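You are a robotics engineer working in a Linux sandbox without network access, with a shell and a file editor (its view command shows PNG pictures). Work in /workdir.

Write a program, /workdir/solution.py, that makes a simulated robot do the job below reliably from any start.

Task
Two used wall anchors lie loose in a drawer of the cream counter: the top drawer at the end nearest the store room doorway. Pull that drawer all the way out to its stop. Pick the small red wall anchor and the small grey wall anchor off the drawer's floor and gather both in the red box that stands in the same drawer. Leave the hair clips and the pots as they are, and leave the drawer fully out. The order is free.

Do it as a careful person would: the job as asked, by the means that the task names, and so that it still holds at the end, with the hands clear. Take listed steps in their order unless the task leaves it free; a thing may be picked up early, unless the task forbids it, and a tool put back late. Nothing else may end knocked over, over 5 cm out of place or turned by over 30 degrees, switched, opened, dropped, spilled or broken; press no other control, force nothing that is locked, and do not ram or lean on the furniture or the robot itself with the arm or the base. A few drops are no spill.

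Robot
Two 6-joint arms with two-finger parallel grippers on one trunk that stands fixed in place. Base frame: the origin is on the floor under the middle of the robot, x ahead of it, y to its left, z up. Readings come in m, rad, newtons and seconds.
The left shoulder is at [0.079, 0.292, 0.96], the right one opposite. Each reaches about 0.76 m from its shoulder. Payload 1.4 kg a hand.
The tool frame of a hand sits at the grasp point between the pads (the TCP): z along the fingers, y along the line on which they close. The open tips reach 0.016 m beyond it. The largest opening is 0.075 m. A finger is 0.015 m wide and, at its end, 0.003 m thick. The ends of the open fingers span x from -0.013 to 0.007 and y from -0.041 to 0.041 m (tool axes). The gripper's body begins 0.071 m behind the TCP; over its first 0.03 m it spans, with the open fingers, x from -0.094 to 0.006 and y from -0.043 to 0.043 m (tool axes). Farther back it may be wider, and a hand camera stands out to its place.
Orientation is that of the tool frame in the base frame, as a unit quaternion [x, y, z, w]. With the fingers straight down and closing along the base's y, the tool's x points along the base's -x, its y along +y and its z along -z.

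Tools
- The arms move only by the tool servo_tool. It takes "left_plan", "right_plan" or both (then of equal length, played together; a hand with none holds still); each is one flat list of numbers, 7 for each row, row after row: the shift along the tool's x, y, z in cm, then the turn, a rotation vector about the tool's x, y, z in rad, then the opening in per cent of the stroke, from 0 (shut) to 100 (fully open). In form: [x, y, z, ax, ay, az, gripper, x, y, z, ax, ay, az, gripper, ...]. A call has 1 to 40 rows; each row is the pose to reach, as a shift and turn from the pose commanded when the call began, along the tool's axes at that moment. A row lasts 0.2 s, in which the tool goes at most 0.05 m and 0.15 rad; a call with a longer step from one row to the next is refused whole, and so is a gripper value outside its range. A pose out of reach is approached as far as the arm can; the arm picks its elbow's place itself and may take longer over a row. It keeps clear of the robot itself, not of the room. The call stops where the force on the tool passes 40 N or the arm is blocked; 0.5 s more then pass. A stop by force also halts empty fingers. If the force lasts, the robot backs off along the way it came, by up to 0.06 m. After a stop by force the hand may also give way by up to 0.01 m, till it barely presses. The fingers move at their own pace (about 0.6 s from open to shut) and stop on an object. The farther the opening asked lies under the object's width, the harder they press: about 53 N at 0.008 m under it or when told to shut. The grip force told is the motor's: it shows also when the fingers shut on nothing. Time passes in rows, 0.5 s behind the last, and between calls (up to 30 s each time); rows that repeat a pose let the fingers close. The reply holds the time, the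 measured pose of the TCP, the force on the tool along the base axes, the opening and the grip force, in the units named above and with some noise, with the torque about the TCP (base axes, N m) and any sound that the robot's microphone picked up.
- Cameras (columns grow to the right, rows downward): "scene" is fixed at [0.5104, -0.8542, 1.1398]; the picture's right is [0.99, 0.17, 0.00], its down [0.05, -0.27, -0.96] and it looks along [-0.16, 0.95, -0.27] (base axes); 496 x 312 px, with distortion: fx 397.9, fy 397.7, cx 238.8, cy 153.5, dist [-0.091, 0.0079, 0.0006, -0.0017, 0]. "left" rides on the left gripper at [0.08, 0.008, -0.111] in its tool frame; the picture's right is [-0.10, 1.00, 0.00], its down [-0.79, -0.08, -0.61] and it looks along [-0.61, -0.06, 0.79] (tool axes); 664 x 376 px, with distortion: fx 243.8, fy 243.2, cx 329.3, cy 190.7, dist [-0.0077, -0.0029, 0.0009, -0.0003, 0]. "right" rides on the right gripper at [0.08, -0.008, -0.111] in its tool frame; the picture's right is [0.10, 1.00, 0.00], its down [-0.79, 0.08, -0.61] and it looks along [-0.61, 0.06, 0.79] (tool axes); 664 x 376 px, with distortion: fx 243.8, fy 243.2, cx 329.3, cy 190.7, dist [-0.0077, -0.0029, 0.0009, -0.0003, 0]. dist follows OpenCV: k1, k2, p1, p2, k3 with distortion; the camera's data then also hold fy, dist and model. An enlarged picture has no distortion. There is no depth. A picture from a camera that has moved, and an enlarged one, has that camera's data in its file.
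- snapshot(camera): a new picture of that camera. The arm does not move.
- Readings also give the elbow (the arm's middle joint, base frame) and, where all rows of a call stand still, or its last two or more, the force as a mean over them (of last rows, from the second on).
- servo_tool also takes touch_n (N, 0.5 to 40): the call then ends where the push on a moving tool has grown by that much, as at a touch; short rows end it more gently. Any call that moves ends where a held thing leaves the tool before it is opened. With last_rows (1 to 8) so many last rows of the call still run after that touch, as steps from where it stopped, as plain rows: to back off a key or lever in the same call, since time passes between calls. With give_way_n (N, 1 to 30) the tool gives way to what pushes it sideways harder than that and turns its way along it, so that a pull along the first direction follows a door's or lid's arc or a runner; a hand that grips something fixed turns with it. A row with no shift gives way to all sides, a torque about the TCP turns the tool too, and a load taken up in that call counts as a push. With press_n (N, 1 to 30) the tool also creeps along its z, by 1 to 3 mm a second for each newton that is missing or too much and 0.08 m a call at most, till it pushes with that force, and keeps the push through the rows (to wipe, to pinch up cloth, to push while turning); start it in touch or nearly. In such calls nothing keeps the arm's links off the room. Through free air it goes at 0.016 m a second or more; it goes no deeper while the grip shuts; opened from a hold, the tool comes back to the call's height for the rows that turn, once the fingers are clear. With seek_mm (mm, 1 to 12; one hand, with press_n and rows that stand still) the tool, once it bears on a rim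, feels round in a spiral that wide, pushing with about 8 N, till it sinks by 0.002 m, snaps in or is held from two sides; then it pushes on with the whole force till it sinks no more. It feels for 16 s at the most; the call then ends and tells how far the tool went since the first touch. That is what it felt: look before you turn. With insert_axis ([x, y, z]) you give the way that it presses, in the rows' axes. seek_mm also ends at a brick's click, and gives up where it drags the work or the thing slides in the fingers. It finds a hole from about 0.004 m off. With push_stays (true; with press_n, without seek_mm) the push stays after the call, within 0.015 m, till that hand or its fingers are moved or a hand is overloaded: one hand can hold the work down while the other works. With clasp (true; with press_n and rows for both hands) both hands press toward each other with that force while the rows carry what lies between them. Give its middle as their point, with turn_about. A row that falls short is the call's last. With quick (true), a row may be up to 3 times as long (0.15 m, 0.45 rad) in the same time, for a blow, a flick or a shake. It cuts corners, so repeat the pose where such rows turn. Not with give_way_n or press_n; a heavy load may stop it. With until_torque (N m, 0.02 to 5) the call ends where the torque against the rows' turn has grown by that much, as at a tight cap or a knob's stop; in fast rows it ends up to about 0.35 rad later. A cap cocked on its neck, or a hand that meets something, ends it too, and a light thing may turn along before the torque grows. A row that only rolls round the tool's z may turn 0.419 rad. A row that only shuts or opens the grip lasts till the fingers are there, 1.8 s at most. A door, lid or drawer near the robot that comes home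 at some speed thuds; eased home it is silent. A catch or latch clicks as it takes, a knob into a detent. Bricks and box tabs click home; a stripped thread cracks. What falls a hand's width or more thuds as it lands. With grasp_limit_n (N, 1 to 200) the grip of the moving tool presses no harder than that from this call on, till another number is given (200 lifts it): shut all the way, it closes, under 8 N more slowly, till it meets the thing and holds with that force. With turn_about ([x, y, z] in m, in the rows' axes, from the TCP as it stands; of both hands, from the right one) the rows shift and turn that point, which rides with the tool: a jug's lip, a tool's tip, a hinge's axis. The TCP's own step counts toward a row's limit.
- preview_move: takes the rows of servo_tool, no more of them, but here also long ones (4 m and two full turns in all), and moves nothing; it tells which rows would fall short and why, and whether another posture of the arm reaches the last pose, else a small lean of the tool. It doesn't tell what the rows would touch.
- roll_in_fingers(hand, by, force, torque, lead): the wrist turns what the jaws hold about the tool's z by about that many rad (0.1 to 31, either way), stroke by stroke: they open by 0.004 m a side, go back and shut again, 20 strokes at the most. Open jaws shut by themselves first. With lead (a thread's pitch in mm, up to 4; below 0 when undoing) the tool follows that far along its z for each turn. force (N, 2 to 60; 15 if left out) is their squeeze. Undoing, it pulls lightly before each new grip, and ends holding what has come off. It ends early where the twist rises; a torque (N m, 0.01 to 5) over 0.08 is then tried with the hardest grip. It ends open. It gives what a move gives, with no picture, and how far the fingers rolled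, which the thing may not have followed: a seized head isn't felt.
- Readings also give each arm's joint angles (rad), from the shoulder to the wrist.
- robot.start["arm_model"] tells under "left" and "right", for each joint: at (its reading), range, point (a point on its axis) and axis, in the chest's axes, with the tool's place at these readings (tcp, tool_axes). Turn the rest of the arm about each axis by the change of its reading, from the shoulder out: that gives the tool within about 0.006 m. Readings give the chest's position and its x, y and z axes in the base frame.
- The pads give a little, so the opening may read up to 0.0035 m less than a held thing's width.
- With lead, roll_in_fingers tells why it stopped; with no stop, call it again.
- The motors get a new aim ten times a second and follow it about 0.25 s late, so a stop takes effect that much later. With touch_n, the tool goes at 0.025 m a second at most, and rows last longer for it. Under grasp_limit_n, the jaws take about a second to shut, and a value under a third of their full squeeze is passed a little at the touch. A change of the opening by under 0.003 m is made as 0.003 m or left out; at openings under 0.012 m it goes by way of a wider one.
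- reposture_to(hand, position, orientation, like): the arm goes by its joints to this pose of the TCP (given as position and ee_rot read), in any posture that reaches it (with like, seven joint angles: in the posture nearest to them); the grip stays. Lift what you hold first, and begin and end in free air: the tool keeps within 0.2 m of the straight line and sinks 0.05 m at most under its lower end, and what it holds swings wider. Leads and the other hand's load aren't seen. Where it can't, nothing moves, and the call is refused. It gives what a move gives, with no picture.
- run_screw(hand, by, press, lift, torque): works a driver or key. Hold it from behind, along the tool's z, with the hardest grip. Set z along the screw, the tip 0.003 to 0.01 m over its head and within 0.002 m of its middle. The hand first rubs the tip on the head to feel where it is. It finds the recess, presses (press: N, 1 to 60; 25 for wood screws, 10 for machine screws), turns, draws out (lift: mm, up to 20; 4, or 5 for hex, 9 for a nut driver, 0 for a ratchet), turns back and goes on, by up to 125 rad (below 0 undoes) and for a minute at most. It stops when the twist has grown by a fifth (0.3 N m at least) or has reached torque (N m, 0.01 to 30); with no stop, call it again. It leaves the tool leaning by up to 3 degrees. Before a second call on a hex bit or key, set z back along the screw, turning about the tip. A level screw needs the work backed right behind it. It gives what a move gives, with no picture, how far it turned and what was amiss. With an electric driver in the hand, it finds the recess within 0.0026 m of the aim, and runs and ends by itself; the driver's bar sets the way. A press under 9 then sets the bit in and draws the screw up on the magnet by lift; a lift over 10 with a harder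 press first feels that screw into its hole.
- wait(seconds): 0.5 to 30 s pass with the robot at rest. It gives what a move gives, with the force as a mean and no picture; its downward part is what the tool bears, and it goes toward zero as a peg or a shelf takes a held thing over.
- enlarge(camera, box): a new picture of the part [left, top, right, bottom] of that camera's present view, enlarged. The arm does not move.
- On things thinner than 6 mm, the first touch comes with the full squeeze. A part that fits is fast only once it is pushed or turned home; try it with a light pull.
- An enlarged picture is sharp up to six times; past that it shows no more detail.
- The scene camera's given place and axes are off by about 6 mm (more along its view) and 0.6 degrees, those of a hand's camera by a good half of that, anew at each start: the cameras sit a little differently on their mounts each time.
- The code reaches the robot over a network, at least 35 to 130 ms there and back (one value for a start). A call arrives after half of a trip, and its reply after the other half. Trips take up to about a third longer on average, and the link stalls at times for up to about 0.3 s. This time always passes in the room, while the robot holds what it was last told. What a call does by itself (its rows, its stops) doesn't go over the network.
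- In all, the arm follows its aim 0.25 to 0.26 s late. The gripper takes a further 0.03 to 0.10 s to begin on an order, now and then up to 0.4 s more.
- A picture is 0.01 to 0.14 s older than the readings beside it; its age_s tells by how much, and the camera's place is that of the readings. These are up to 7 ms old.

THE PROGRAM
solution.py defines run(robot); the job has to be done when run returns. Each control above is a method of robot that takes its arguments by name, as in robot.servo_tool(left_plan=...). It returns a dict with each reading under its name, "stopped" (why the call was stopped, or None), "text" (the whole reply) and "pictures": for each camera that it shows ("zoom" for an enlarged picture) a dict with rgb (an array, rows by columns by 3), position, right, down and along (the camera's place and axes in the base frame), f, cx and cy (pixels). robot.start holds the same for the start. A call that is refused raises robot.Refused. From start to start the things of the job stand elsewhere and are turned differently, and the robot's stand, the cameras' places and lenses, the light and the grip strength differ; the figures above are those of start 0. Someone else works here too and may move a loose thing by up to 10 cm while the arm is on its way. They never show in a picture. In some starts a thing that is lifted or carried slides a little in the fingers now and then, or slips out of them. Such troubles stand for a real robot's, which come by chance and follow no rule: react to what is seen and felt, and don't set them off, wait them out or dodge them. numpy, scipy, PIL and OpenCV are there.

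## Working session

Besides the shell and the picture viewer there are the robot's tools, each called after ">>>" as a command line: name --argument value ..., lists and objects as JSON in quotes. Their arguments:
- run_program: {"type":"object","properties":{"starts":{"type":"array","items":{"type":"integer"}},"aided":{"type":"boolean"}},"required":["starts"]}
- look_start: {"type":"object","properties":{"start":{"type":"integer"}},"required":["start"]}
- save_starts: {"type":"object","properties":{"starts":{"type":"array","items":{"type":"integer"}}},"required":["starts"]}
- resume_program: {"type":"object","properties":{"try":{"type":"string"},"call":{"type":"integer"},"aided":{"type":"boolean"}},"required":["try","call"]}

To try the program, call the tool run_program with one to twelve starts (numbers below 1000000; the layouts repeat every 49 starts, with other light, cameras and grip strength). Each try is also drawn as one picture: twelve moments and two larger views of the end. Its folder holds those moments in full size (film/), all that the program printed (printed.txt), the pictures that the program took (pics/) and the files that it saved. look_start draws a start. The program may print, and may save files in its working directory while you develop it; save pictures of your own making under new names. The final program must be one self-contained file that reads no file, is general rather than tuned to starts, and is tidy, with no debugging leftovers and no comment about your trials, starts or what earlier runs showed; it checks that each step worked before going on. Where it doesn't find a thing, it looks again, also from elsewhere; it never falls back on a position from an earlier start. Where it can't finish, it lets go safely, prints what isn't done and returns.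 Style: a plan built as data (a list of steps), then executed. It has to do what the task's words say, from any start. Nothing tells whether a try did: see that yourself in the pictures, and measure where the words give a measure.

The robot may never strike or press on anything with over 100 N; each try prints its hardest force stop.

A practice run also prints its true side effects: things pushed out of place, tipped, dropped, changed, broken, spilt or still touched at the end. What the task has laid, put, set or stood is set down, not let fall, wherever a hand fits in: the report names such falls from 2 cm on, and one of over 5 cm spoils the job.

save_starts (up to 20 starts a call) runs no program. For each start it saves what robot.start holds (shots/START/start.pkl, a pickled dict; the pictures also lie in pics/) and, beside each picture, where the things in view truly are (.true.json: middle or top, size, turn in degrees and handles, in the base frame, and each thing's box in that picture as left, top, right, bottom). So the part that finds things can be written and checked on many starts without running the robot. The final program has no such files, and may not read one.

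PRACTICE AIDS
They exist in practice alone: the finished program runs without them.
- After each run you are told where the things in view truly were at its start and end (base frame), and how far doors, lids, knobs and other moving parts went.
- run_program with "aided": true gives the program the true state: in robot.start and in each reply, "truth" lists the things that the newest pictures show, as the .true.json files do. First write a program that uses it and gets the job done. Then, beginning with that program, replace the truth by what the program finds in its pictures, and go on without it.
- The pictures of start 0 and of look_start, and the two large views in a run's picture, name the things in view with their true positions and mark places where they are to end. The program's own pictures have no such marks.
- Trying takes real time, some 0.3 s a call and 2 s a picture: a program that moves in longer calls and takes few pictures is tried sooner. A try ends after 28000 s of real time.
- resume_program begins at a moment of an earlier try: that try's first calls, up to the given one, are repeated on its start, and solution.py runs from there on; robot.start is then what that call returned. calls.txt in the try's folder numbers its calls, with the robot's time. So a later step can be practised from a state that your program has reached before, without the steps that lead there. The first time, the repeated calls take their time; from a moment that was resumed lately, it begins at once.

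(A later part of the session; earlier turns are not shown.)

```bash
cd /workdir && cat src/e_task.py
```

```text
# ------------------------------------------------------------------------------------------------------ the job

HANDLE_OPENING, HOOK_Z = 0.038, 0.821
STAND_OFF, HOVER, LAST_LOOK, CARRY = 0.13, 0.058, 0.015, 0.062
TOUCH = 20

Grasp = namedtuple("Grasp", "hand pose opening width sink cost")


class Job(Hands):
    """The steps of the job and the checks of their results. A step that cannot go on raises Trouble."""

    def __init__(self, robot):
        super().__init__(robot)
        self.grasp, self.tried, self.viewpoints = None, [], []

    def find_counter(self):
        lookouts = [None] + [(x, lean, turn) for x, lean in ((0.31, 20), (0.25, 5)) for turn in (0, 30, -30)]
        waiting = list(SIDE)
        for lookout in lookouts:
            for hand in list(waiting):
                if lookout is not None:
                    x, lean, turn = lookout
                    goal = frame([x, 0.19 * SIDE[hand], 1.02], hand_axes([turn, lean, 0]))
                    self.play(hand, [np.linspace(arm_joints(hand, self.aim[hand]), arm_joints(hand, goal), 10)])
                if self.look(hand):
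                    waiting.remove(hand)
            if self.estimate.located and (lookout is not None or not waiting):
                return
        raise Trouble("the counter is not in sight")

    def most_out(self):
        """How far the drawer can come before its front would meet the robot's beam."""
        outs = np.arange(0.1, TRAVEL + 0.0005, 0.001)
        corners = grid(FACE - outs, [-HALF_FRONT, HALF_FRONT], [PANEL_TOP])
        ahead = carried(inv(self.estimate.robot_frame()), corners)[:, 0].reshape(-1, 2).min(1)
        return outs[ahead > BEAM[1, 0]].max(initial=0.1)

    def plan_pull(self):
        """The hand and the poses with which to take the handle and pull it as far as there is room for the hand."""
        now, plans = self.estimate.out, []
        for hand, side, first, last, far in product(SIDE, (1, -1), (45, 35, 55), (20, 30), (0.33, 0.3, 0.27, 0.24, 0.21)):
            outs = np.linspace(now, far, 6)
            lean = np.interp(outs, [0.08, far], [first, last])
            poses = frame(at_height(np.c_[-outs, 0 * outs], HANDLE_Z), hand_axes(side * np.c_[0 * lean - 90, 0 * lean, lean]))
            q, room = self.estimate.joints(hand, np.r_[[poses[0] @ pose((0, 0, -0.1))], poses])
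            if far > now and far < self.most_out() - 0.02 and room.min() > 0.03:
                plans.append((far + min(room.min(), 0.25) / 2 - abs(first - 45) / 500 - last / 2000, hand, poses, q, outs))
        for _, hand, poses, q, outs in sorted(plans, key=lambda plan: -plan[0]):
            beam = block_distance(arm_balls(hand, q[-1], HANDLE_OPENING)[0], BEAM[None]).min()
            gaps = [self.clearance(hand, row, HANDLE_OPENING, np.r_[furniture(out), surroundings(out)[1:]])
                    for row, out in zip(q[1:], outs)]
            if beam > 0.045 and min(gaps) > 0.003:
                return hand, poses
        raise Trouble("no hand reaches the drawer's handle")

    def pull_handle(self):
        hand, poses = self.plan_pull()
        self.use(hand)
        for back in 0.1, 0.14, 0.08:
            self.travel(hand, poses[0] @ pose((0, 0, -back)), HANDLE_OPENING)
            if self.look(hand):
                break
        else:
            raise Trouble("the handle is not where it was seen")
        poses[0, 0, 3] = -self.estimate.out
        self.settle(hand, poses[0] @ pose((0, 0, -0.03)), 0.003, speed=0.1)
        try:
            self.settle(hand, poses[0], 0.005, touch_n=TOUCH)
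            if not 0.006 < self.grip(hand, 0) < 0.014:
                raise Trouble("the fingers missed the handle")
            self.play(hand, [self.estimate.joints(hand, np.r_[[self.aimed(hand)], poses[1:]])[0]], speed=0.07)
            self.estimate.set_out(-self.tool(hand)[0, 3], 0.005 if self.width(hand) > 0.006 else 0.05)
            self.slide(hand, self.tool(hand))
        finally:
            self.grip(hand, HANDLE_OPENING)
            self.back_off(hand, -0.04 * self.tool(hand)[:3, 2])
        self.look(hand)

    def draw_to_stop(self):
        """The handle ends up too near the robot for a hand, so the last stretch is pulled from behind the front."""
        most = self.most_out()
        if most < TRAVEL - 0.015 and self.estimate.out > most - 0.01:
            raise Trouble("the robot's own frame stands in the drawer's way")
        tries = grid([0, 0.06, -0.06], [0, 8, 16])

        def hooked(behind, high=HOOK_Z):
            return frame(np.c_[np.full(len(tries), PANEL_BACK + behind), tries[:, 0], np.full(len(tries), high)],
                         hand_axes(np.outer(tries[:, 1], [0, 1, 0])))

        way = np.stack([hooked(0.035 - self.estimate.out, 0.9), hooked(0.035 - self.estimate.out), hooked(-most)], 1)
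        plans = {hand: self.cheapest(hand, way, np.abs(tries) @ [2, 0.05] + 0.5 * (hand in self.parked),
                                     lambda q: self.clearance(hand, q[:, :2], 0, self.blocks()), 0.012, 0.004) for hand in SIDE}
        hand = min(plans, key=lambda h: plans[h][1])
        choice = plans[hand][0]
        if choice is None:
            raise Trouble("no hand reaches behind the drawer's front")
        self.use(hand)
        self.travel(hand, way[choice, 0], 0)
        self.look(hand)
        self.settle(hand, hooked(0.035 - self.estimate.out, 0.9)[choice], 0.008)
        self.settle(hand, hooked(0.035 - self.estimate.out)[choice], 0.008, speed=0.08)
        reached = self.estimate.out - 0.01
        for aim in np.arange(max(self.estimate.out, most - 0.02), most + 0.11, 0.015):
            stopped = self.slide(hand, hooked(FINGER_FRONT - aim)[choice], speed=0.05)
            edge = carried(self.tool(hand), np.array([[FINGER_FRONT, 0, HOOK_Z - PANEL_TOP]]))[0]
            before, reached = reached, PANEL_BACK - edge[0]
            if stopped or (reached > most - 0.012 and reached - before < 0.004):
                break
        self.estimate.set_out(min(reached, TRAVEL), 0.006)
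        self.back_off(hand, [0.03, 0, 0], 0.08 * UP)
        if not self.look(hand):
            self.survey(self.open_floor())

    def open_floor(self):
        """The floor that is not under the worktop, without what the box and the pots stand on."""
        floor = MAP[..., 0] < self.estimate.out + TOP_FRONT
        for outline in self.contents.outlines():
            floor &= norm(MAP - outline[:, :2].mean(0)) > np.ptp(outline[:, :2], axis=0).mean() / 2 + 0.018
        return floor

    def covered(self, hand, poses, spots):
        """Whether the furniture, the box or a pot hides each spot from the camera, at each pose of the hand."""
        tall = np.reshape([[outline.min(0), outline.max(0)] for outline in self.contents.outlines()], (-1, 2, 3))
        blocks = np.r_[furniture(self.estimate.out), tall + [[0.006, 0.006, 0], [-0.006, -0.006, 0]] - [self.estimate.out, 0, 0]]
        return hidden((poses @ self.estimate.mount[hand])[:, None, :3, 3], spots, blocks)

    def survey(self, wanted):
        """Looks from a new place from which most of the wanted part of the floor is in sight."""
        spots = at_height(INSIDE[::14, ::14][wanted[::14, ::14]], LYING) - [self.estimate.out, 0, 0]
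        tries = grid([0.1, 0.17, 0.24, 0.31], np.linspace(-0.18, 0.18, 7), [0.92, 0.97], np.arange(-75, 76, 25), [0, 12, 25])
        poses = frame(tries[:, :3] - [self.estimate.out, 0, 0], hand_axes(np.c_[tries[:, 3:], np.zeros(len(tries))]))
        plans = {}
        for hand in SIDE:
            view, cameras = self.last_view[hand], poses @ self.estimate.mount[hand]
            view.mask_hand(self.estimate.mount[hand], 0)
            eyes = cameras[:, None, :3, 3]
            shown = view.in_sight(view.pixels(spots, cameras)) & ~self.covered(hand, poses, spots)
            worth = (shown * np.minimum(0.36 / norm(spots - eyes), 1) ** 2).sum(1) / max(len(spots), 1)
            again = sum(np.exp(-(norm(eyes[:, 0] - eye) / 0.06) ** 2) for eye in self.viewpoints[-4:])
            plans[hand] = self.cheapest(hand, poses[:, None], 4 * (1 - worth) + again + self.swing_cost(hand, poses),
                                        lambda q: self.clearance(hand, q, 0, self.blocks()), 0.03, 0.015)
        hand = min(plans, key=lambda h: plans[h][1])
        if plans[hand][0] is None:
            raise Trouble("no hand can look into the drawer")
        self.use(hand)
        self.travel(hand, poses[plans[hand][0]], 0)
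        self.look(hand)
        self.viewpoints.append(self.last_view[hand].pose[:3, 3])

    def search(self, found):
        """Looks over the whole floor, view by view, till `found` says so."""
        self.contents.unseen[:] = True
        for _ in range(5):
            wanted = self.contents.unseen & self.open_floor()
            if found() or wanted.sum() < 600:
                break
            self.survey(wanted)
        return found()

    def look_over(self):
        self.survey(self.open_floor())

    def plan_grasp(self, anchor):
        """The best way to pinch the anchor, across it or else end to end, with the fingertips on the floor."""
        things, blocks, plans = self.contents.distance(spare=anchor), self.blocks(floor=False), []
        points, along = anchor_points(anchor) - [self.estimate.out, 0, 0], heading(anchor.angle)
        leans, rolls = np.arange(-20, 46, 5), np.arange(-24, 25, 4)
        across = grid((np.c_[[0, 180]] + [0, -10, 10, -20, 20, -30, 30]).ravel(), leans, rolls, [0, -0.005, 0.005, -0.01, 0.01])
        for tries, opening, width, base in ((across, 0.028, 2 * ANCHOR_RADIUS, 0), (across, 0.02, 2 * ANCHOR_RADIUS, 0.6),
                                            (grid([90, -90], leans, rolls / 2, [0]), 0.056, ANCHOR_LENGTH, 2.5)):
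            axes = hand_axes(tries[:, :3] + [np.degrees(anchor.angle), 0, 0])
            tips = grid([-0.004, FINGER_FRONT], [-width / 2 - 0.003, width / 2 + 0.003], [TIP])
            depth = (-(tips @ axes[:, 2].T).min(0) - ANCHOR_RADIUS) / -axes[:, 2, 2]
            poses = frame(points.mean(0) + tries[:, 3:] * along - depth[:, None] * axes[..., 2], axes)
            sink = (opening - width) / 2 * np.abs(axes[:, 2, 1])
            way = np.stack([shifted(poses, (sink[:, None] + up) * UP) for up in (0, 0.025, HOVER)], 1)
            skew = (tries[:, 0] + 45) % 90 - 45
            cost = base + (skew / 22) ** 2 + ((tries[:, 1] - 8) / 35) ** 2 + (tries[:, 2] / 14) ** 2 + (tries[:, 3] / 0.011) ** 2
            for hand in SIDE:
                limit = min([plan.cost for plan in plans], default=np.inf)
                total = cost + self.swing_cost(hand, way[:, 2]) + 0.6 * self.covered(hand, way[:, 1], points).mean(1)
                for tried in self.tried:
                    total += 0.4 * (tried.hand == hand) * np.exp(-(norm(between(tried.pose, poses)[:, 3:]) / 0.4) ** 2)
                k, total = self.cheapest(hand, way, np.where(total < limit, total, np.inf),
                                         lambda q: self.clearance(hand, q, opening, blocks, things), 0.008, 0.001)
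                if k is not None:
                    plans.append(Grasp(hand, way[k, 0], opening, width, sink[k], total))
                    self.note = tries[k] if total < limit else self.note  # DEV
        if not plans:
            raise Trouble("there is no room to take the anchor")
        return min(plans, key=lambda plan: plan.cost)

    def stand_off(self, hand, goal):
        """The highest pose above the goal that is in reach and clear."""
        poses = shifted(goal, np.linspace(STAND_OFF, HOVER, 6)[:, None] * UP)
        q, room = self.estimate.joints(hand, poses)
        fine = (room > 0.04) & (self.clearance(hand, q, 0.03, self.blocks()) > 0.008)
        return poses[fine.argmax() if fine.any() else -1]

    def close_in(self, colour):
        """Comes down over the anchor and looks at each height; gives the grasp, or None if the anchor is elsewhere."""
        anchor = self.contents.anchors[colour]
        grasp = self.plan_grasp(anchor)
        hand, goal = grasp.hand, grasp.pose
        self.use(hand)
        near = self.is_above(hand, goal, STAND_OFF, 0.06, 0.6)
        for height in (HOVER, LAST_LOOK) if near else (STAND_OFF, HOVER, LAST_LOOK):
            if height == STAND_OFF:
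                self.travel(hand, self.stand_off(hand, goal), grasp.opening)
            elif height == HOVER and not self.is_above(hand, goal, HOVER, 0.012, 0.15):
                self.travel(hand, shifted(goal, HOVER * UP), grasp.opening, speed=0.12)
            else:
                self.settle(hand, shifted(goal, HOVER * UP), 0.007, opening=grasp.opening)
            if height == LAST_LOOK:
                self.settle(hand, shifted(goal, LAST_LOOK * UP), 0.003, touch_n=TOUCH)
            if not self.look(hand) and self.estimate.doubt(hand) > 0.004:
                self.survey(norm(MAP - anchor.centre) < 0.05)
                return None
            seen = self.contents.anchors[colour]
            if seen is None or norm(seen.centre - anchor.centre) > 0.007 or abs(np.sin(seen.angle - anchor.angle)) > 0.2:
                return None
            goal = shifted(grasp.pose, at_height(seen.centre - anchor.centre, 0))
        return grasp._replace(pose=goal)

    def line_up(self, colour):
        contents = self.contents
        for _ in range(6):
            if not self.search(lambda: contents.anchors[colour] is not None and contents.box is not None):
                raise Trouble("the red box is not in sight" if contents.box is None else "the anchor is not in sight")
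            if contents.anchors[colour].sightings < 2:
                self.survey(norm(MAP - contents.anchors[colour].centre) < 0.05)
            elif (grasp := self.close_in(colour)) is not None and contents.box is not None:
                return grasp
        raise Trouble("the anchor could not be lined up")

    def touch_down(self, hand, goal, press):
        """Goes down to the goal, with the command leading as it does now and `press` metres farther."""
        for _ in range(2):
            miss = goal[:3, 3] - self.tool(hand)[:3, 3]
            self.slide(hand, shifted(self.aimed(hand), miss - press * UP), touch_n=TOUCH)
            if self.tool(hand)[2, 3] < goal[2, 3] + 0.003:
                break
        return self.tool(hand)[2, 3] - goal[2, 3]

    def holds(self):
        grasp = self.grasp
        return grasp is not None and self.opening[grasp.hand] == 0 and -0.005 < self.width(grasp.hand) - grasp.width < 0.004

    def check_hold(self):
        if not self.holds():
            raise Trouble("the anchor is not in the fingers")

    def pinch(self, colour):
        grasp = self.line_up(colour)
        hand, self.grasp = grasp.hand, grasp
        self.tried.append(grasp)
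        if self.touch_down(hand, grasp.pose, 0.005) > 0.005:
            raise Trouble("the fingers did not reach the drawer's floor")
        self.slide(hand, shifted(self.aimed(hand), -grasp.sink * UP), opening=0)
        load = carried(inv(self.tool(hand)), anchor_points(self.contents.anchors[colour]) - [self.estimate.out, 0, 0])
        self.load[hand] = load * [1, grasp.width == ANCHOR_LENGTH, 1]
        self.contents.anchors[colour] = None
        self.contents.boxed.pop(colour, None)
        if not self.holds():
            self.grip(hand, grasp.opening)
            raise Trouble("the fingers missed the anchor")

    def plan_release(self):
        """The best pose in which to lay what the hand holds on the box's floor."""
        hand, box, things, blocks = self.grasp.hand, self.contents.box, self.contents.distance(), self.blocks(floor=False)
        tries = grid(np.linspace(-0.022, 0.022, 5), [-0.014, 0, 0.014], np.arange(-180, 180, 15), np.arange(-20, 41, 10),
                     np.arange(-20, 21, 10))
        axes = hand_axes(tries[:, 2:] + [np.degrees(box[2]) % 15, 0, 0])
        opening, load = self.grasp.width + 0.01, self.load[hand]
        tips = grid([-0.004, FINGER_FRONT], [-opening / 2 - 0.003, opening / 2 + 0.003], [TIP])
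        lowest = np.minimum((tips @ axes[:, 2].T).min(0), (load @ axes[:, 2].T).min(0) - ANCHOR_RADIUS)
        places = carried(box_frame(box), at_height(tries[:, :2], 0))[:, :2] - (axes @ load.mean(0))[:, :2]
        poses = frame(np.c_[places - [self.estimate.out, 0], BOX_FLOOR + 0.002 - lowest], axes)
        way = np.stack([shifted(poses, up * UP) for up in (0, 0.02, 0.04, CARRY)], 1)
        slant = axes[:, 2] @ unit(load[-1] - load[0])
        cost = (slant / 0.35) ** 2 + (tries[:, 4] / 30) ** 2 + 2 * self.swing_cost(hand, way[:, -1])
        cost += 0.3 * norm((tries[:, :2] - [0.02 if self.contents.boxed else -0.02, 0]) / 0.02) ** 2
        k, _ = self.cheapest(hand, way, cost, lambda q: self.clearance(hand, q, opening, blocks, things), 0.011, 0.002)
        if k is None:
            raise Trouble("there is no room to reach into the box")
        self.note = tries[k]  # DEV
        return poses[k]

    def carry_to_box(self):
        """Lifts the anchor just over the box's rim, and follows the box if that has moved; gives the pose to let go in."""
        hand, contents, goal = self.grasp.hand, self.contents, self.plan_release()
        self.settle(hand, shifted(self.grasp.pose, (CARRY + 0.006) * UP), 0.012)
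        for _ in range(4):
            self.check_hold()
            box = contents.box
            self.travel(hand, shifted(goal, CARRY * UP), speed=0.1)
            self.look(hand)
            self.check_hold()
            if contents.box is None:
                break
            if norm(contents.box[:2] - box[:2]) < 0.007 and abs(np.sin(contents.box[2] - box[2])) < 0.1:
                return shifted(goal, at_height(contents.box[:2] - box[:2], 0))
            goal = self.plan_release()
        raise Trouble("the red box is not where it was seen")

    def lay(self, goal):
        """Sets the anchor down, lets go and rises; tells where it lies."""
        hand = self.grasp.hand
        if self.tool(hand)[2, 3] > goal[2, 3] + 0.02:
            self.settle(hand, shifted(goal, (CARRY - 0.008) * UP), 0.005)
            self.settle(hand, shifted(goal, 0.012 * UP), 0.005, touch_n=TOUCH)
        if self.touch_down(hand, goal, 0.001) > 0.015:
            raise Trouble("the anchor could not be set down")
        laid = carried(self.tool(hand), self.load[hand]) + [self.estimate.out, 0, 0] if self.holds() else None
        self.grip(hand, self.grasp.width + 0.01)
        self.load[hand] = NOTHING
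        self.back_off(hand, (CARRY + 0.01) * UP)
        return laid

    def gather(self, colour):
        self.pinch(colour)
        laid = self.lay(self.carry_to_box())
        if laid is not None:
            self.contents.boxed[colour] = carried(inv(box_frame(self.contents.box)), laid)
        self.look(self.grasp.hand)
        self.tried.clear()

    def recover(self):
        """After trouble, a hand that still holds an anchor lays it back where it was taken."""
        if self.holds():
            if not self.is_above(self.grasp.hand, self.grasp.pose, CARRY, 0.012, 0.15):
                self.travel(self.grasp.hand, shifted(self.grasp.pose, CARRY * UP), speed=0.1)
            self.lay(self.grasp.pose)
        self.load = dict.fromkeys(SIDE, NOTHING)

    def withdraw(self):
        for hand in sorted(SIDE, key=lambda h: h in self.parked):
            self.park(hand)

    def is_gathered(self, colour):
        return colour in self.contents.boxed and self.contents.anchors[colour] is None


Step = namedtuple("Step", "name action done tries needed")

WORK = [
    Step("find the cream counter", Job.find_counter, lambda job: job.estimate.located, 1, True),
    Step("pull the drawer out by its handle", Job.pull_handle, lambda job: job.estimate.out > 0.17, 3, True),
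    Step("bring the drawer to its stop", Job.draw_to_stop, lambda job: job.estimate.out > TRAVEL - 0.003, 3, False),
    Step("put the red anchor in the box", lambda job: job.gather("red"), lambda job: job.is_gathered("red"), 4, False),
    Step("put the grey anchor in the box", lambda job: job.gather("grey"), lambda job: job.is_gathered("grey"), 4, False),
]
REVIEW = Step("look the drawer over", Job.look_over, None, 1, False)
LEAVE = Step("take the hands away", Job.withdraw, lambda job: len(job.parked) == len(SIDE), 3, False)
PLAN = WORK + [REVIEW] + WORK


def execute(job, step):
    """Tries a step till its result checks out; gives the reason if it never does."""
    reason = "its result did not check out"
    for _ in range(step.tries):
        if step.done is not None and step.done(job):
            break
        try:
            step.action(job)
        except (Trouble, job.robot.Refused) as trouble:
            reason = str(trouble)
            print("TROUBLE", step.name, "-", reason)  # DEV
            with suppress(Trouble, job.robot.Refused):
                job.recover()
    return None if step.done is None or step.done(job) else reason


def run(robot):
    job, reasons = Job(robot), {}
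    for step in PLAN:
        reasons[step.name] = execute(job, step)
        if reasons[step.name] and step.needed:
            break
    if job.estimate.located:
        reasons[LEAVE.name] = execute(job, LEAVE)
    for step in WORK + [LEAVE]:
        if not step.done(job):
            print(f"Not done: {step.name} ({reasons.get(step.name) or 'an earlier step failed'})")
```

```bash
cd /workdir && cat tools/dev.py tools/mock.py tools/rp.py tools/t11.py tools/lg.sh; ls runs; ls runs/010_start7 | head -50
```

```text
# ======== dev tail
import pickle as _pk, time as _tm, traceback as _tb
np.set_printoptions(precision=1, suppress=True, linewidth=220)
_print = print
def print(*a):
    with open('log.txt', 'a') as f: _print(*a, file=f)
    if str(a[0]).startswith(('TROUBLE', 'Not done', 'Traceback')): _print(*[str(x)[-600:] for x in a])
def _slim(rep):
    return {k: v for k, v in rep.items() if k != 'arm_model'}
class _Log:
    def __init__(s, robot):
        s.r = robot; s.start = robot.start; s.Refused = robot.Refused; s.n = 0; s.save('start', {}, robot.start)
    def save(s, name, kw, rep):
        _pk.dump((name, kw, _slim(rep)), open(f'call{s.n:03d}.pkl', 'wb')); s.n += 1
        if 'truth' in rep: s.truth = rep['truth']
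    def __getattr__(s, name):
        def f(**kw):
            rep = getattr(s.r, name)(**kw); s.save(name, kw, rep); return rep
        return f
def _wrap(cls, name, after):
    o = getattr(cls, name)
    def f(self, *a, **k):
        t = _tm.process_time(); r = o(self, *a, **k); after(self, r, _tm.process_time() - t, *a, **k); return r
    setattr(cls, name, f)
def _who():
    return '<'.join(f.name for f in _tb.extract_stack()[::-1] if f.name in Job.__dict__ or f.name in('settle','travel','back_off','grip','park'))
def _play(j, r, t, hand, legs, *a, **k):
    T = j.tool(hand); A = j.aimed(hand)
    print(f"#{j.robot.n-1} t{j.reply['clock']:.0f} {hand[0]} {_who()} legs{len(legs)} at", (T[:3, 3] + [j.estimate.out, 0, 0]) * 1000, 'lag', (T - A)[:3, 3] * 1000, '%.1fd' % np.degrees(norm(between(T, A)[3:])),
          'F', np.array(j.reply[hand + '_ft_force']), 'w %.1f' % (1000 * j.width(hand)), r or '', [k for k in j.reply if 'reach' in k or 'meet' in k or 'sound' in k or 'heard' in k] or '')
def _truth(j):
    out = []
    D = [t for t in j.robot.start.get('truth', []) if 'far right top drawer' in t['name']]
    if not D: return ''
    a = -np.array(D[0]['axis']); a /= norm(a); A = np.array([a, np.cross(UP, a), UP]).T; o = np.array(D[0]['handles'][0]) * [1, 1, 0]
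    d = [t['now'] for t in j.robot.truth if 'far right top drawer' in t['name']]
    d = d[0] if d else j.estimate.out
    for t in j.robot.truth:
        if 'anchor' in t['name'] or 'spent' in t['name']:
            X = A.T @ (np.array(t['centre']) - o) + [d, 0, 0]
            out.append('%s(%.0f %.0f %.0f y%.0f)' % (t['name'][0], *(X * 1000), (t['yaw'] - np.degrees(np.arctan2(a[1], a[0]))) % 180))
    return 'TRUE out %.1f ' % (d * 1000) + ' '.join(out)
def _look(j, r, t, hand):
    v = j.last_view[hand]; c = j.contents; f = v.fit
    print(f"#{j.robot.n-1} LOOK {hand[0]} {r} {f.found}/{f.expected} chi{f.surprise:.0f} step", f.step[:3] * 1000, np.degrees(f.step[3:6]), 'out %.1f' % (1000 * j.estimate.out), 
          '' if c.box is None else 'box(%.0f %.0f y%.0f)' % (c.box[0] * 1000, c.box[1] * 1000, np.degrees(c.box[2]) % 180),
          *['%s(%.0f %.0f y%.0f n%d)' % (k, *(a.centre * 1000), np.degrees(a.angle) % 180, a.sightings) for k, a in c.anchors.items() if a], 'pots', np.ravel(c.pots) * 1000, _truth(j), '%.1fs' % t)
    _pk.dump(dict(hand=hand, pose=v.pose, out=v.out, mount=j.estimate.mount[hand], w=j.width(hand), fitted=r), open(f'look{j.robot.n-1:03d}.pkl', 'wb'))
_wrap(Hands, 'play', _play); _wrap(Hands, 'look', _look)
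_wrap(Job, 'plan_grasp', lambda j, r, t, a: print('  GRASP', r.hand, 'yaw,lean,roll', j.note[:3], 'off', j.note[3] * 1000, 'open', r.opening, 'cost %.2f' % r.cost, 'z %.1f' % (r.pose[2, 3] * 1000), '%.1fs' % t))
_wrap(Job, 'plan_release', lambda j, r, t: print('  RELEASE', j.note[:2] * 1000, j.note[2:], 'z %.1f' % (r[2, 3] * 1000), '%.1fs' % t))
_run = run
def run(robot):
    try: _run(_Log(robot))
    except Exception: print(_tb.format_exc())
"""kinematic mock with true perception: tests the logic and the planners"""
import sys;sys.path.insert(0,'tools')
import prog
from prog import *
import pickle,time,traceback
np.set_printoptions(precision=1,suppress=True,linewidth=220)
ST=pickle.load(open('shots/0/start.pkl','rb'))
class Robot:
    class Refused(Exception): pass
    def __init__(s,seed,wild=False,slip=0):
        r=s.r=np.random.default_rng(seed);s.slip=slip
        s.stand=np.array([r.choice([.545,.595,.645]),r.choice([0,.05,.1]),0]);s.C=inv(pose((*s.stand[:2],0),(0,0,s.stand[2])))
        s.cmd={h:frame(ST[h+'_position'],Rotation.from_quat(ST[h+'_ee_rot']).as_matrix()) for h in SIDE};s.read=dict(s.cmd)
        s.w={h:STROKE for h in SIDE};s.out=0;s.held={};s.n=0;s.worst=1
        s.pots=[np.array([.405,-.01]),np.array([.405,-.11])]
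        s.box=np.array([r.uniform(.126,.165),r.uniform(-.145,-.11),r.uniform(0,np.pi)])
        y0=r.uniform(-.01,.05);s.clips=grid(np.arange(.09,.275,.03),[y0,y0+.076])
        s.clutter=((np.abs(MAP[:,:,None]-s.clips)<[.007,.029]).all(-1)).any(-1)
        s.anch={}
        for c in COLOURS:
            while True:
                a=Anchor(r.uniform([.08,-.21],[.37,.21]) if wild else r.uniform([.23,-.2],[.36,0]),r.uniform(0,np.pi),2);P=anchor_points(a)
                C=Contents();C.box,C.pots,C.clutter=s.box,s.pots,s.clutter
                if C.distance()(P).min()>0.006 and np.abs(P[:,1]).max()<INNER_SIDE-0.005 and P[:,0].min()>INNER_FRONT+.005 and norm(a.centre-s.box[:2])>.05 and all(norm(P[:,None]-anchor_points(o)).min()>0.012 for o in s.anch.values()): break
            s.anch[c]=a
    def reply(s,stop=None):
        o={'stopped':stop}
        for h in SIDE: o.update({h+'_position':s.read[h][:3,3],h+'_ee_rot':Rotation.from_matrix(s.read[h][:3,:3]).as_quat(),h+'_grip_width':s.w[h]})
        return o
    def wait(s,**k): return s.reply()
    def servo_tool(s,**k):
        s.n+=1;h='left' if 'left_plan' in k else 'right';rows=np.reshape(k[h+'_plan'],(-1,7));base=s.cmd[h];prev=np.zeros(6)
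        assert len(rows)<=40 and 0<=rows[:,6].min() and rows[:,6].max()<=100
        for row in rows:
            st=row[:6]/[100,100,100,1,1,1];d=between(nudge(prev),nudge(st));prev=st
            assert norm(d[:3])<=0.05 and norm(d[3:])<=0.15,d
            s.cmd[h]=base@nudge(st);T=s.C@s.cmd[h];op=row[6]/100*STROKE
            assert joint_room(arm_joints(h,s.cmd[h]))>-0.01 or T[0,3]<-0.3,('out of reach',T[:3,3])
            p=T[:3,3]+[s.out,0,0]
            if op>0: 
                if s.held.get(h) in COLOURS: s.drop(h,T)
                s.held.pop(h,None);s.w[h]=op
            elif h not in s.held:
                if s.w[h]>0.015:
                    if norm(p-[0,0,HANDLE_Z])<0.01: s.held[h]='handle';s.w[h]=.0098
                    for c,a in s.anch.items():
                        if norm(carried(T,np.array([[0,0,.012]]))[0]+[s.out,0,0]-at_height(a.centre,LYING))<0.02:
                            s.held[h]=c;s.loc=carried(inv(T),anchor_points(a)-[s.out,0,0]);s.w[h]=.0074 if s.w[h]<.04 else .037
                    if s.held.get(h) in COLOURS: del s.anch[s.held[h]]
                if h not in s.held: s.w[h]=0
            if s.held.get(h)=='handle': s.out=-T[0,3]
            elif T[2,3]<0.83 and T[2,3]>0.81 and -0.1<p[0]<PANEL_BACK+FINGER_FRONT and s.w[h]==0:
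                s.out=min(TRAVEL,PANEL_BACK+FINGER_FRONT-T[0,3]);T[0,3]=PANEL_BACK+FINGER_FRONT-s.out
            s.read[h]=inv(s.C)@T
            if s.held.get(h) in COLOURS and s.r.random()<s.slip:
                s.drop(h,T);s.held.pop(h);s.w[h]=0;print('  slip');return s.reply('held thing left')
        return s.reply()
    def drop(s,h,T):
        P=carried(T,s.loc)+[s.out,0,0];d=P[-1]-P[0];s.anch[s.held[h]]=Anchor(P.mean(0)[:2],np.arctan2(d[1],d[0]),2)
    def inbox(s,a): return (np.abs(carried(inv(box_frame(s.box)),at_height(a.centre,0)[None])[0,:2])<BOX_HALF).all()
def look(j,hand):
    R=j.robot;e=j.estimate;e.located=True;e.state[:3]=R.stand;e.set_out(R.out,.001)
    v=View(hand,ST['pictures'][hand]);e.mount[hand]=inv(frame(ST[hand+'_position'],Rotation.from_quat(ST[hand+'_ee_rot']).as_matrix()))@v.told
    v.pose=j.tool(hand)@e.mount[hand];j.last_view[hand]=v;c=j.contents
    if R.out>0.3:
        c.box,c.pots=R.box,R.pots;c.clutter=R.clutter.copy();c.anchors=dict.fromkeys(COLOURS);c.unseen[:]=False
        for k,a in R.anch.items():
            if not R.inbox(a): c.anchors[k]=a;c.clutter|=norm(MAP[:,:,None]-anchor_points(a)[:,:2]).min(-1)<.005
    return True
Hands.look=look
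og=Job.plan_grasp
def pg(j,a):
    t=time.time();g=og(j,a);print('  grasp',a.centre*1000,'%.0f'%np.degrees(a.angle),g.hand,j.note[:3],j.note[3]*1000,g.opening,'cost %.2f %.1fs'%(g.cost,time.time()-t));return g
Job.plan_grasp=pg
if __name__=='__main__':
    for seed in range(int(sys.argv[1]),int(sys.argv[2])):
        R=Robot(seed,'wild' in sys.argv,0.02 if 'slip' in sys.argv else 0);t=time.time();A=dict(R.anch)
        try: run(R)
        except Exception: traceback.print_exc()
        ok=all(R.inbox(a) for a in R.anch.values()) and len(R.anch)==2 and R.out==TRAVEL
        print(seed,'OK' if ok else 'FAIL',R.stand,'calls',R.n,'%.0fs'%(time.time()-t),'' if ok else [(a.centre*1000,round(np.degrees(a.angle))) for a in A.values()],flush=True)
"""replay helpers: load looks of a run"""
import sys;sys.path.insert(0,'tools')
from prog import *
import pickle,glob,time,os
from mont import mont
np.set_printoptions(precision=1,suppress=True,linewidth=220)
def load(run,n):
    L=pickle.load(open(f'{run}/look{n:03d}.pkl','rb'));name,kw,rep=pickle.load(open(f'{run}/call{n:03d}.pkl','rb'))
    v=View(L['hand'],rep['pictures'][L['hand']]);v.mask_hand(L['mount'],L['w']);v.pose,v.out=L['pose'],L['out'];v.L=L;v.rep=rep;v.n=n
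    return v
def looks(run): return sorted(int(f[-7:-4]) for f in glob.glob(run+'/look*.pkl'))
def overlay(v,k=1.5):
    im=cv2.resize(v.rgb[:,:,::-1],None,fx=k,fy=k,interpolation=cv2.INTER_CUBIC)
    m=cv2.resize(v.blocked,im.shape[1::-1]);im[cv2.morphologyEx(m,cv2.MORPH_GRADIENT,np.ones((2,2)))>0]=(255,255,0)
    f=EdgeFit(v,None,v.pose,v.out,np.eye(7));s=np.zeros(7);e,p=f.stations(s)
    if len(e):
        t,nr,pl=f.measure(e,p,s,3);at=f.pixels(e,p,s);ok=(pl>0)&(np.abs(dot(at-t,nr))<1)
        for u,o in zip(at,ok): cv2.circle(im,tuple(np.round(((u+0.5)*k-0.5)*16).astype(int)),20,(0,255,0) if o else (255,0,255),-1,cv2.LINE_AA,4)
    return im
if __name__=='__main__':
    run=sys.argv[1];ns=[int(a) for a in sys.argv[2:]]
    mont([overlay(load(run,n)) for n in ns],'view/a.png',2,labels=[str(n) for n in ns])
from rp import *
def truth(run,v):
    st=pickle.load(open(run+'/call000.pkl','rb'))[2]
    D=[t for t in st.get('truth',[]) if 'far right top drawer' in t['name']]
    if not D or 'truth' not in v.rep: return []
    a=-np.array(D[0]['axis']);a/=norm(a);A=np.array([a,np.cross(UP,a),UP]).T;o=np.array(D[0]['handles'][0])*[1,1,0]
    d=[t['now'] for t in v.rep['truth'] if 'far right top drawer' in t['name']];d=d[0] if d else v.out
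    return [(t['name'],A.T@(np.array(t['centre'])-o)+[d,0,0],t['yaw']-np.degrees(np.arctan2(a[1],a[0]))) for t in v.rep['truth'] if 'centre' in t and 'yaw' in t]
def ortho(v):
    rgb=sample(v.rgb,v.pixels(at_height(MAP-[v.out,0],LYING)))[:,:,::-1].copy();rgb[~v.floor.seen]//=3;return rgb
if __name__=='__main__':
  for run in sys.argv[1:]:
    C=Contents()
    for n in looks(run):
        v=load(run,n)
        if v.out<0.15 or not v.L['fitted']: continue
        C.update(v);f=v.floor;T=[X for nm,X,y in truth(run,v) if 'anchor' in nm and X[2]<0.705]
        print(n,'box',None if C.box is None else C.box*[1000,1000,57.3],'pots',np.ravel(C.pots)*1000,np.ravel(f.debug2)*100,{k:a and a.centre*1000 for k,a in C.anchors.items()})
        for c,ctr,L,W,mis,tone,sl,tp,fill,fe,be,bs in f.debug:
            real=any(norm(X[:2]-ctr)<0.015 for X in T)
            if real or mis<1.5: print('    ','REAL ' if real else 'false',c,ctr*1000,'mis %.2f L %.0f W %.1f tp %.2f fill %.2f'%(mis,L*1000,W*1000,tp,fill),tone*100,sl,fe,be,bs)
#!/bin/bash
# lg.sh run from to
awk -v a=$2 -v b=$3 '/^#/{n=substr($1,2)+0} n>=a&&n<=b' runs/$1/log.txt | sed 's/ pots \[[^]]*\]//; s/<gather//; s/<line_up<pinch//; s/ legs/ L/; s/  */ /g; s/\[ /[/g' | cut -c1-${4:-215}
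002_start1
005_start0
006_start15
006_start2
006_start20
006_start4
007_start24
008_start15
008_start2
009_start15
009_start2
009_start3
009_start5
009_start6
009_start7
010_start15
010_start2
010_start3
010_start5
010_start6
010_start7
011_start2
call000.pkl
call001.pkl
call002.pkl
call003.pkl
call004.pkl
call005.pkl
call006.pkl
call007.pkl
call008.pkl
call009.pkl
call010.pkl
call011.pkl
call012.pkl
call013.pkl
call014.pkl
call015.pkl
call016.pkl
call017.pkl
call018.pkl
call019.pkl
call020.pkl
call021.pkl
call022.pkl
call023.pkl
call024.pkl
call025.pkl
call026.pkl
call027.pkl
call028.pkl
call029.pkl
call030.pkl
call031.pkl
call032.pkl
call033.pkl
call034.pkl
call035.pkl
call036.pkl
call037.pkl
call038.pkl
call039.pkl
call040.pkl
call041.pkl
call042.pkl
call043.pkl
call044.pkl
call045.pkl
call046.pkl
call047.pkl
call048.pkl
call049.pkl
```

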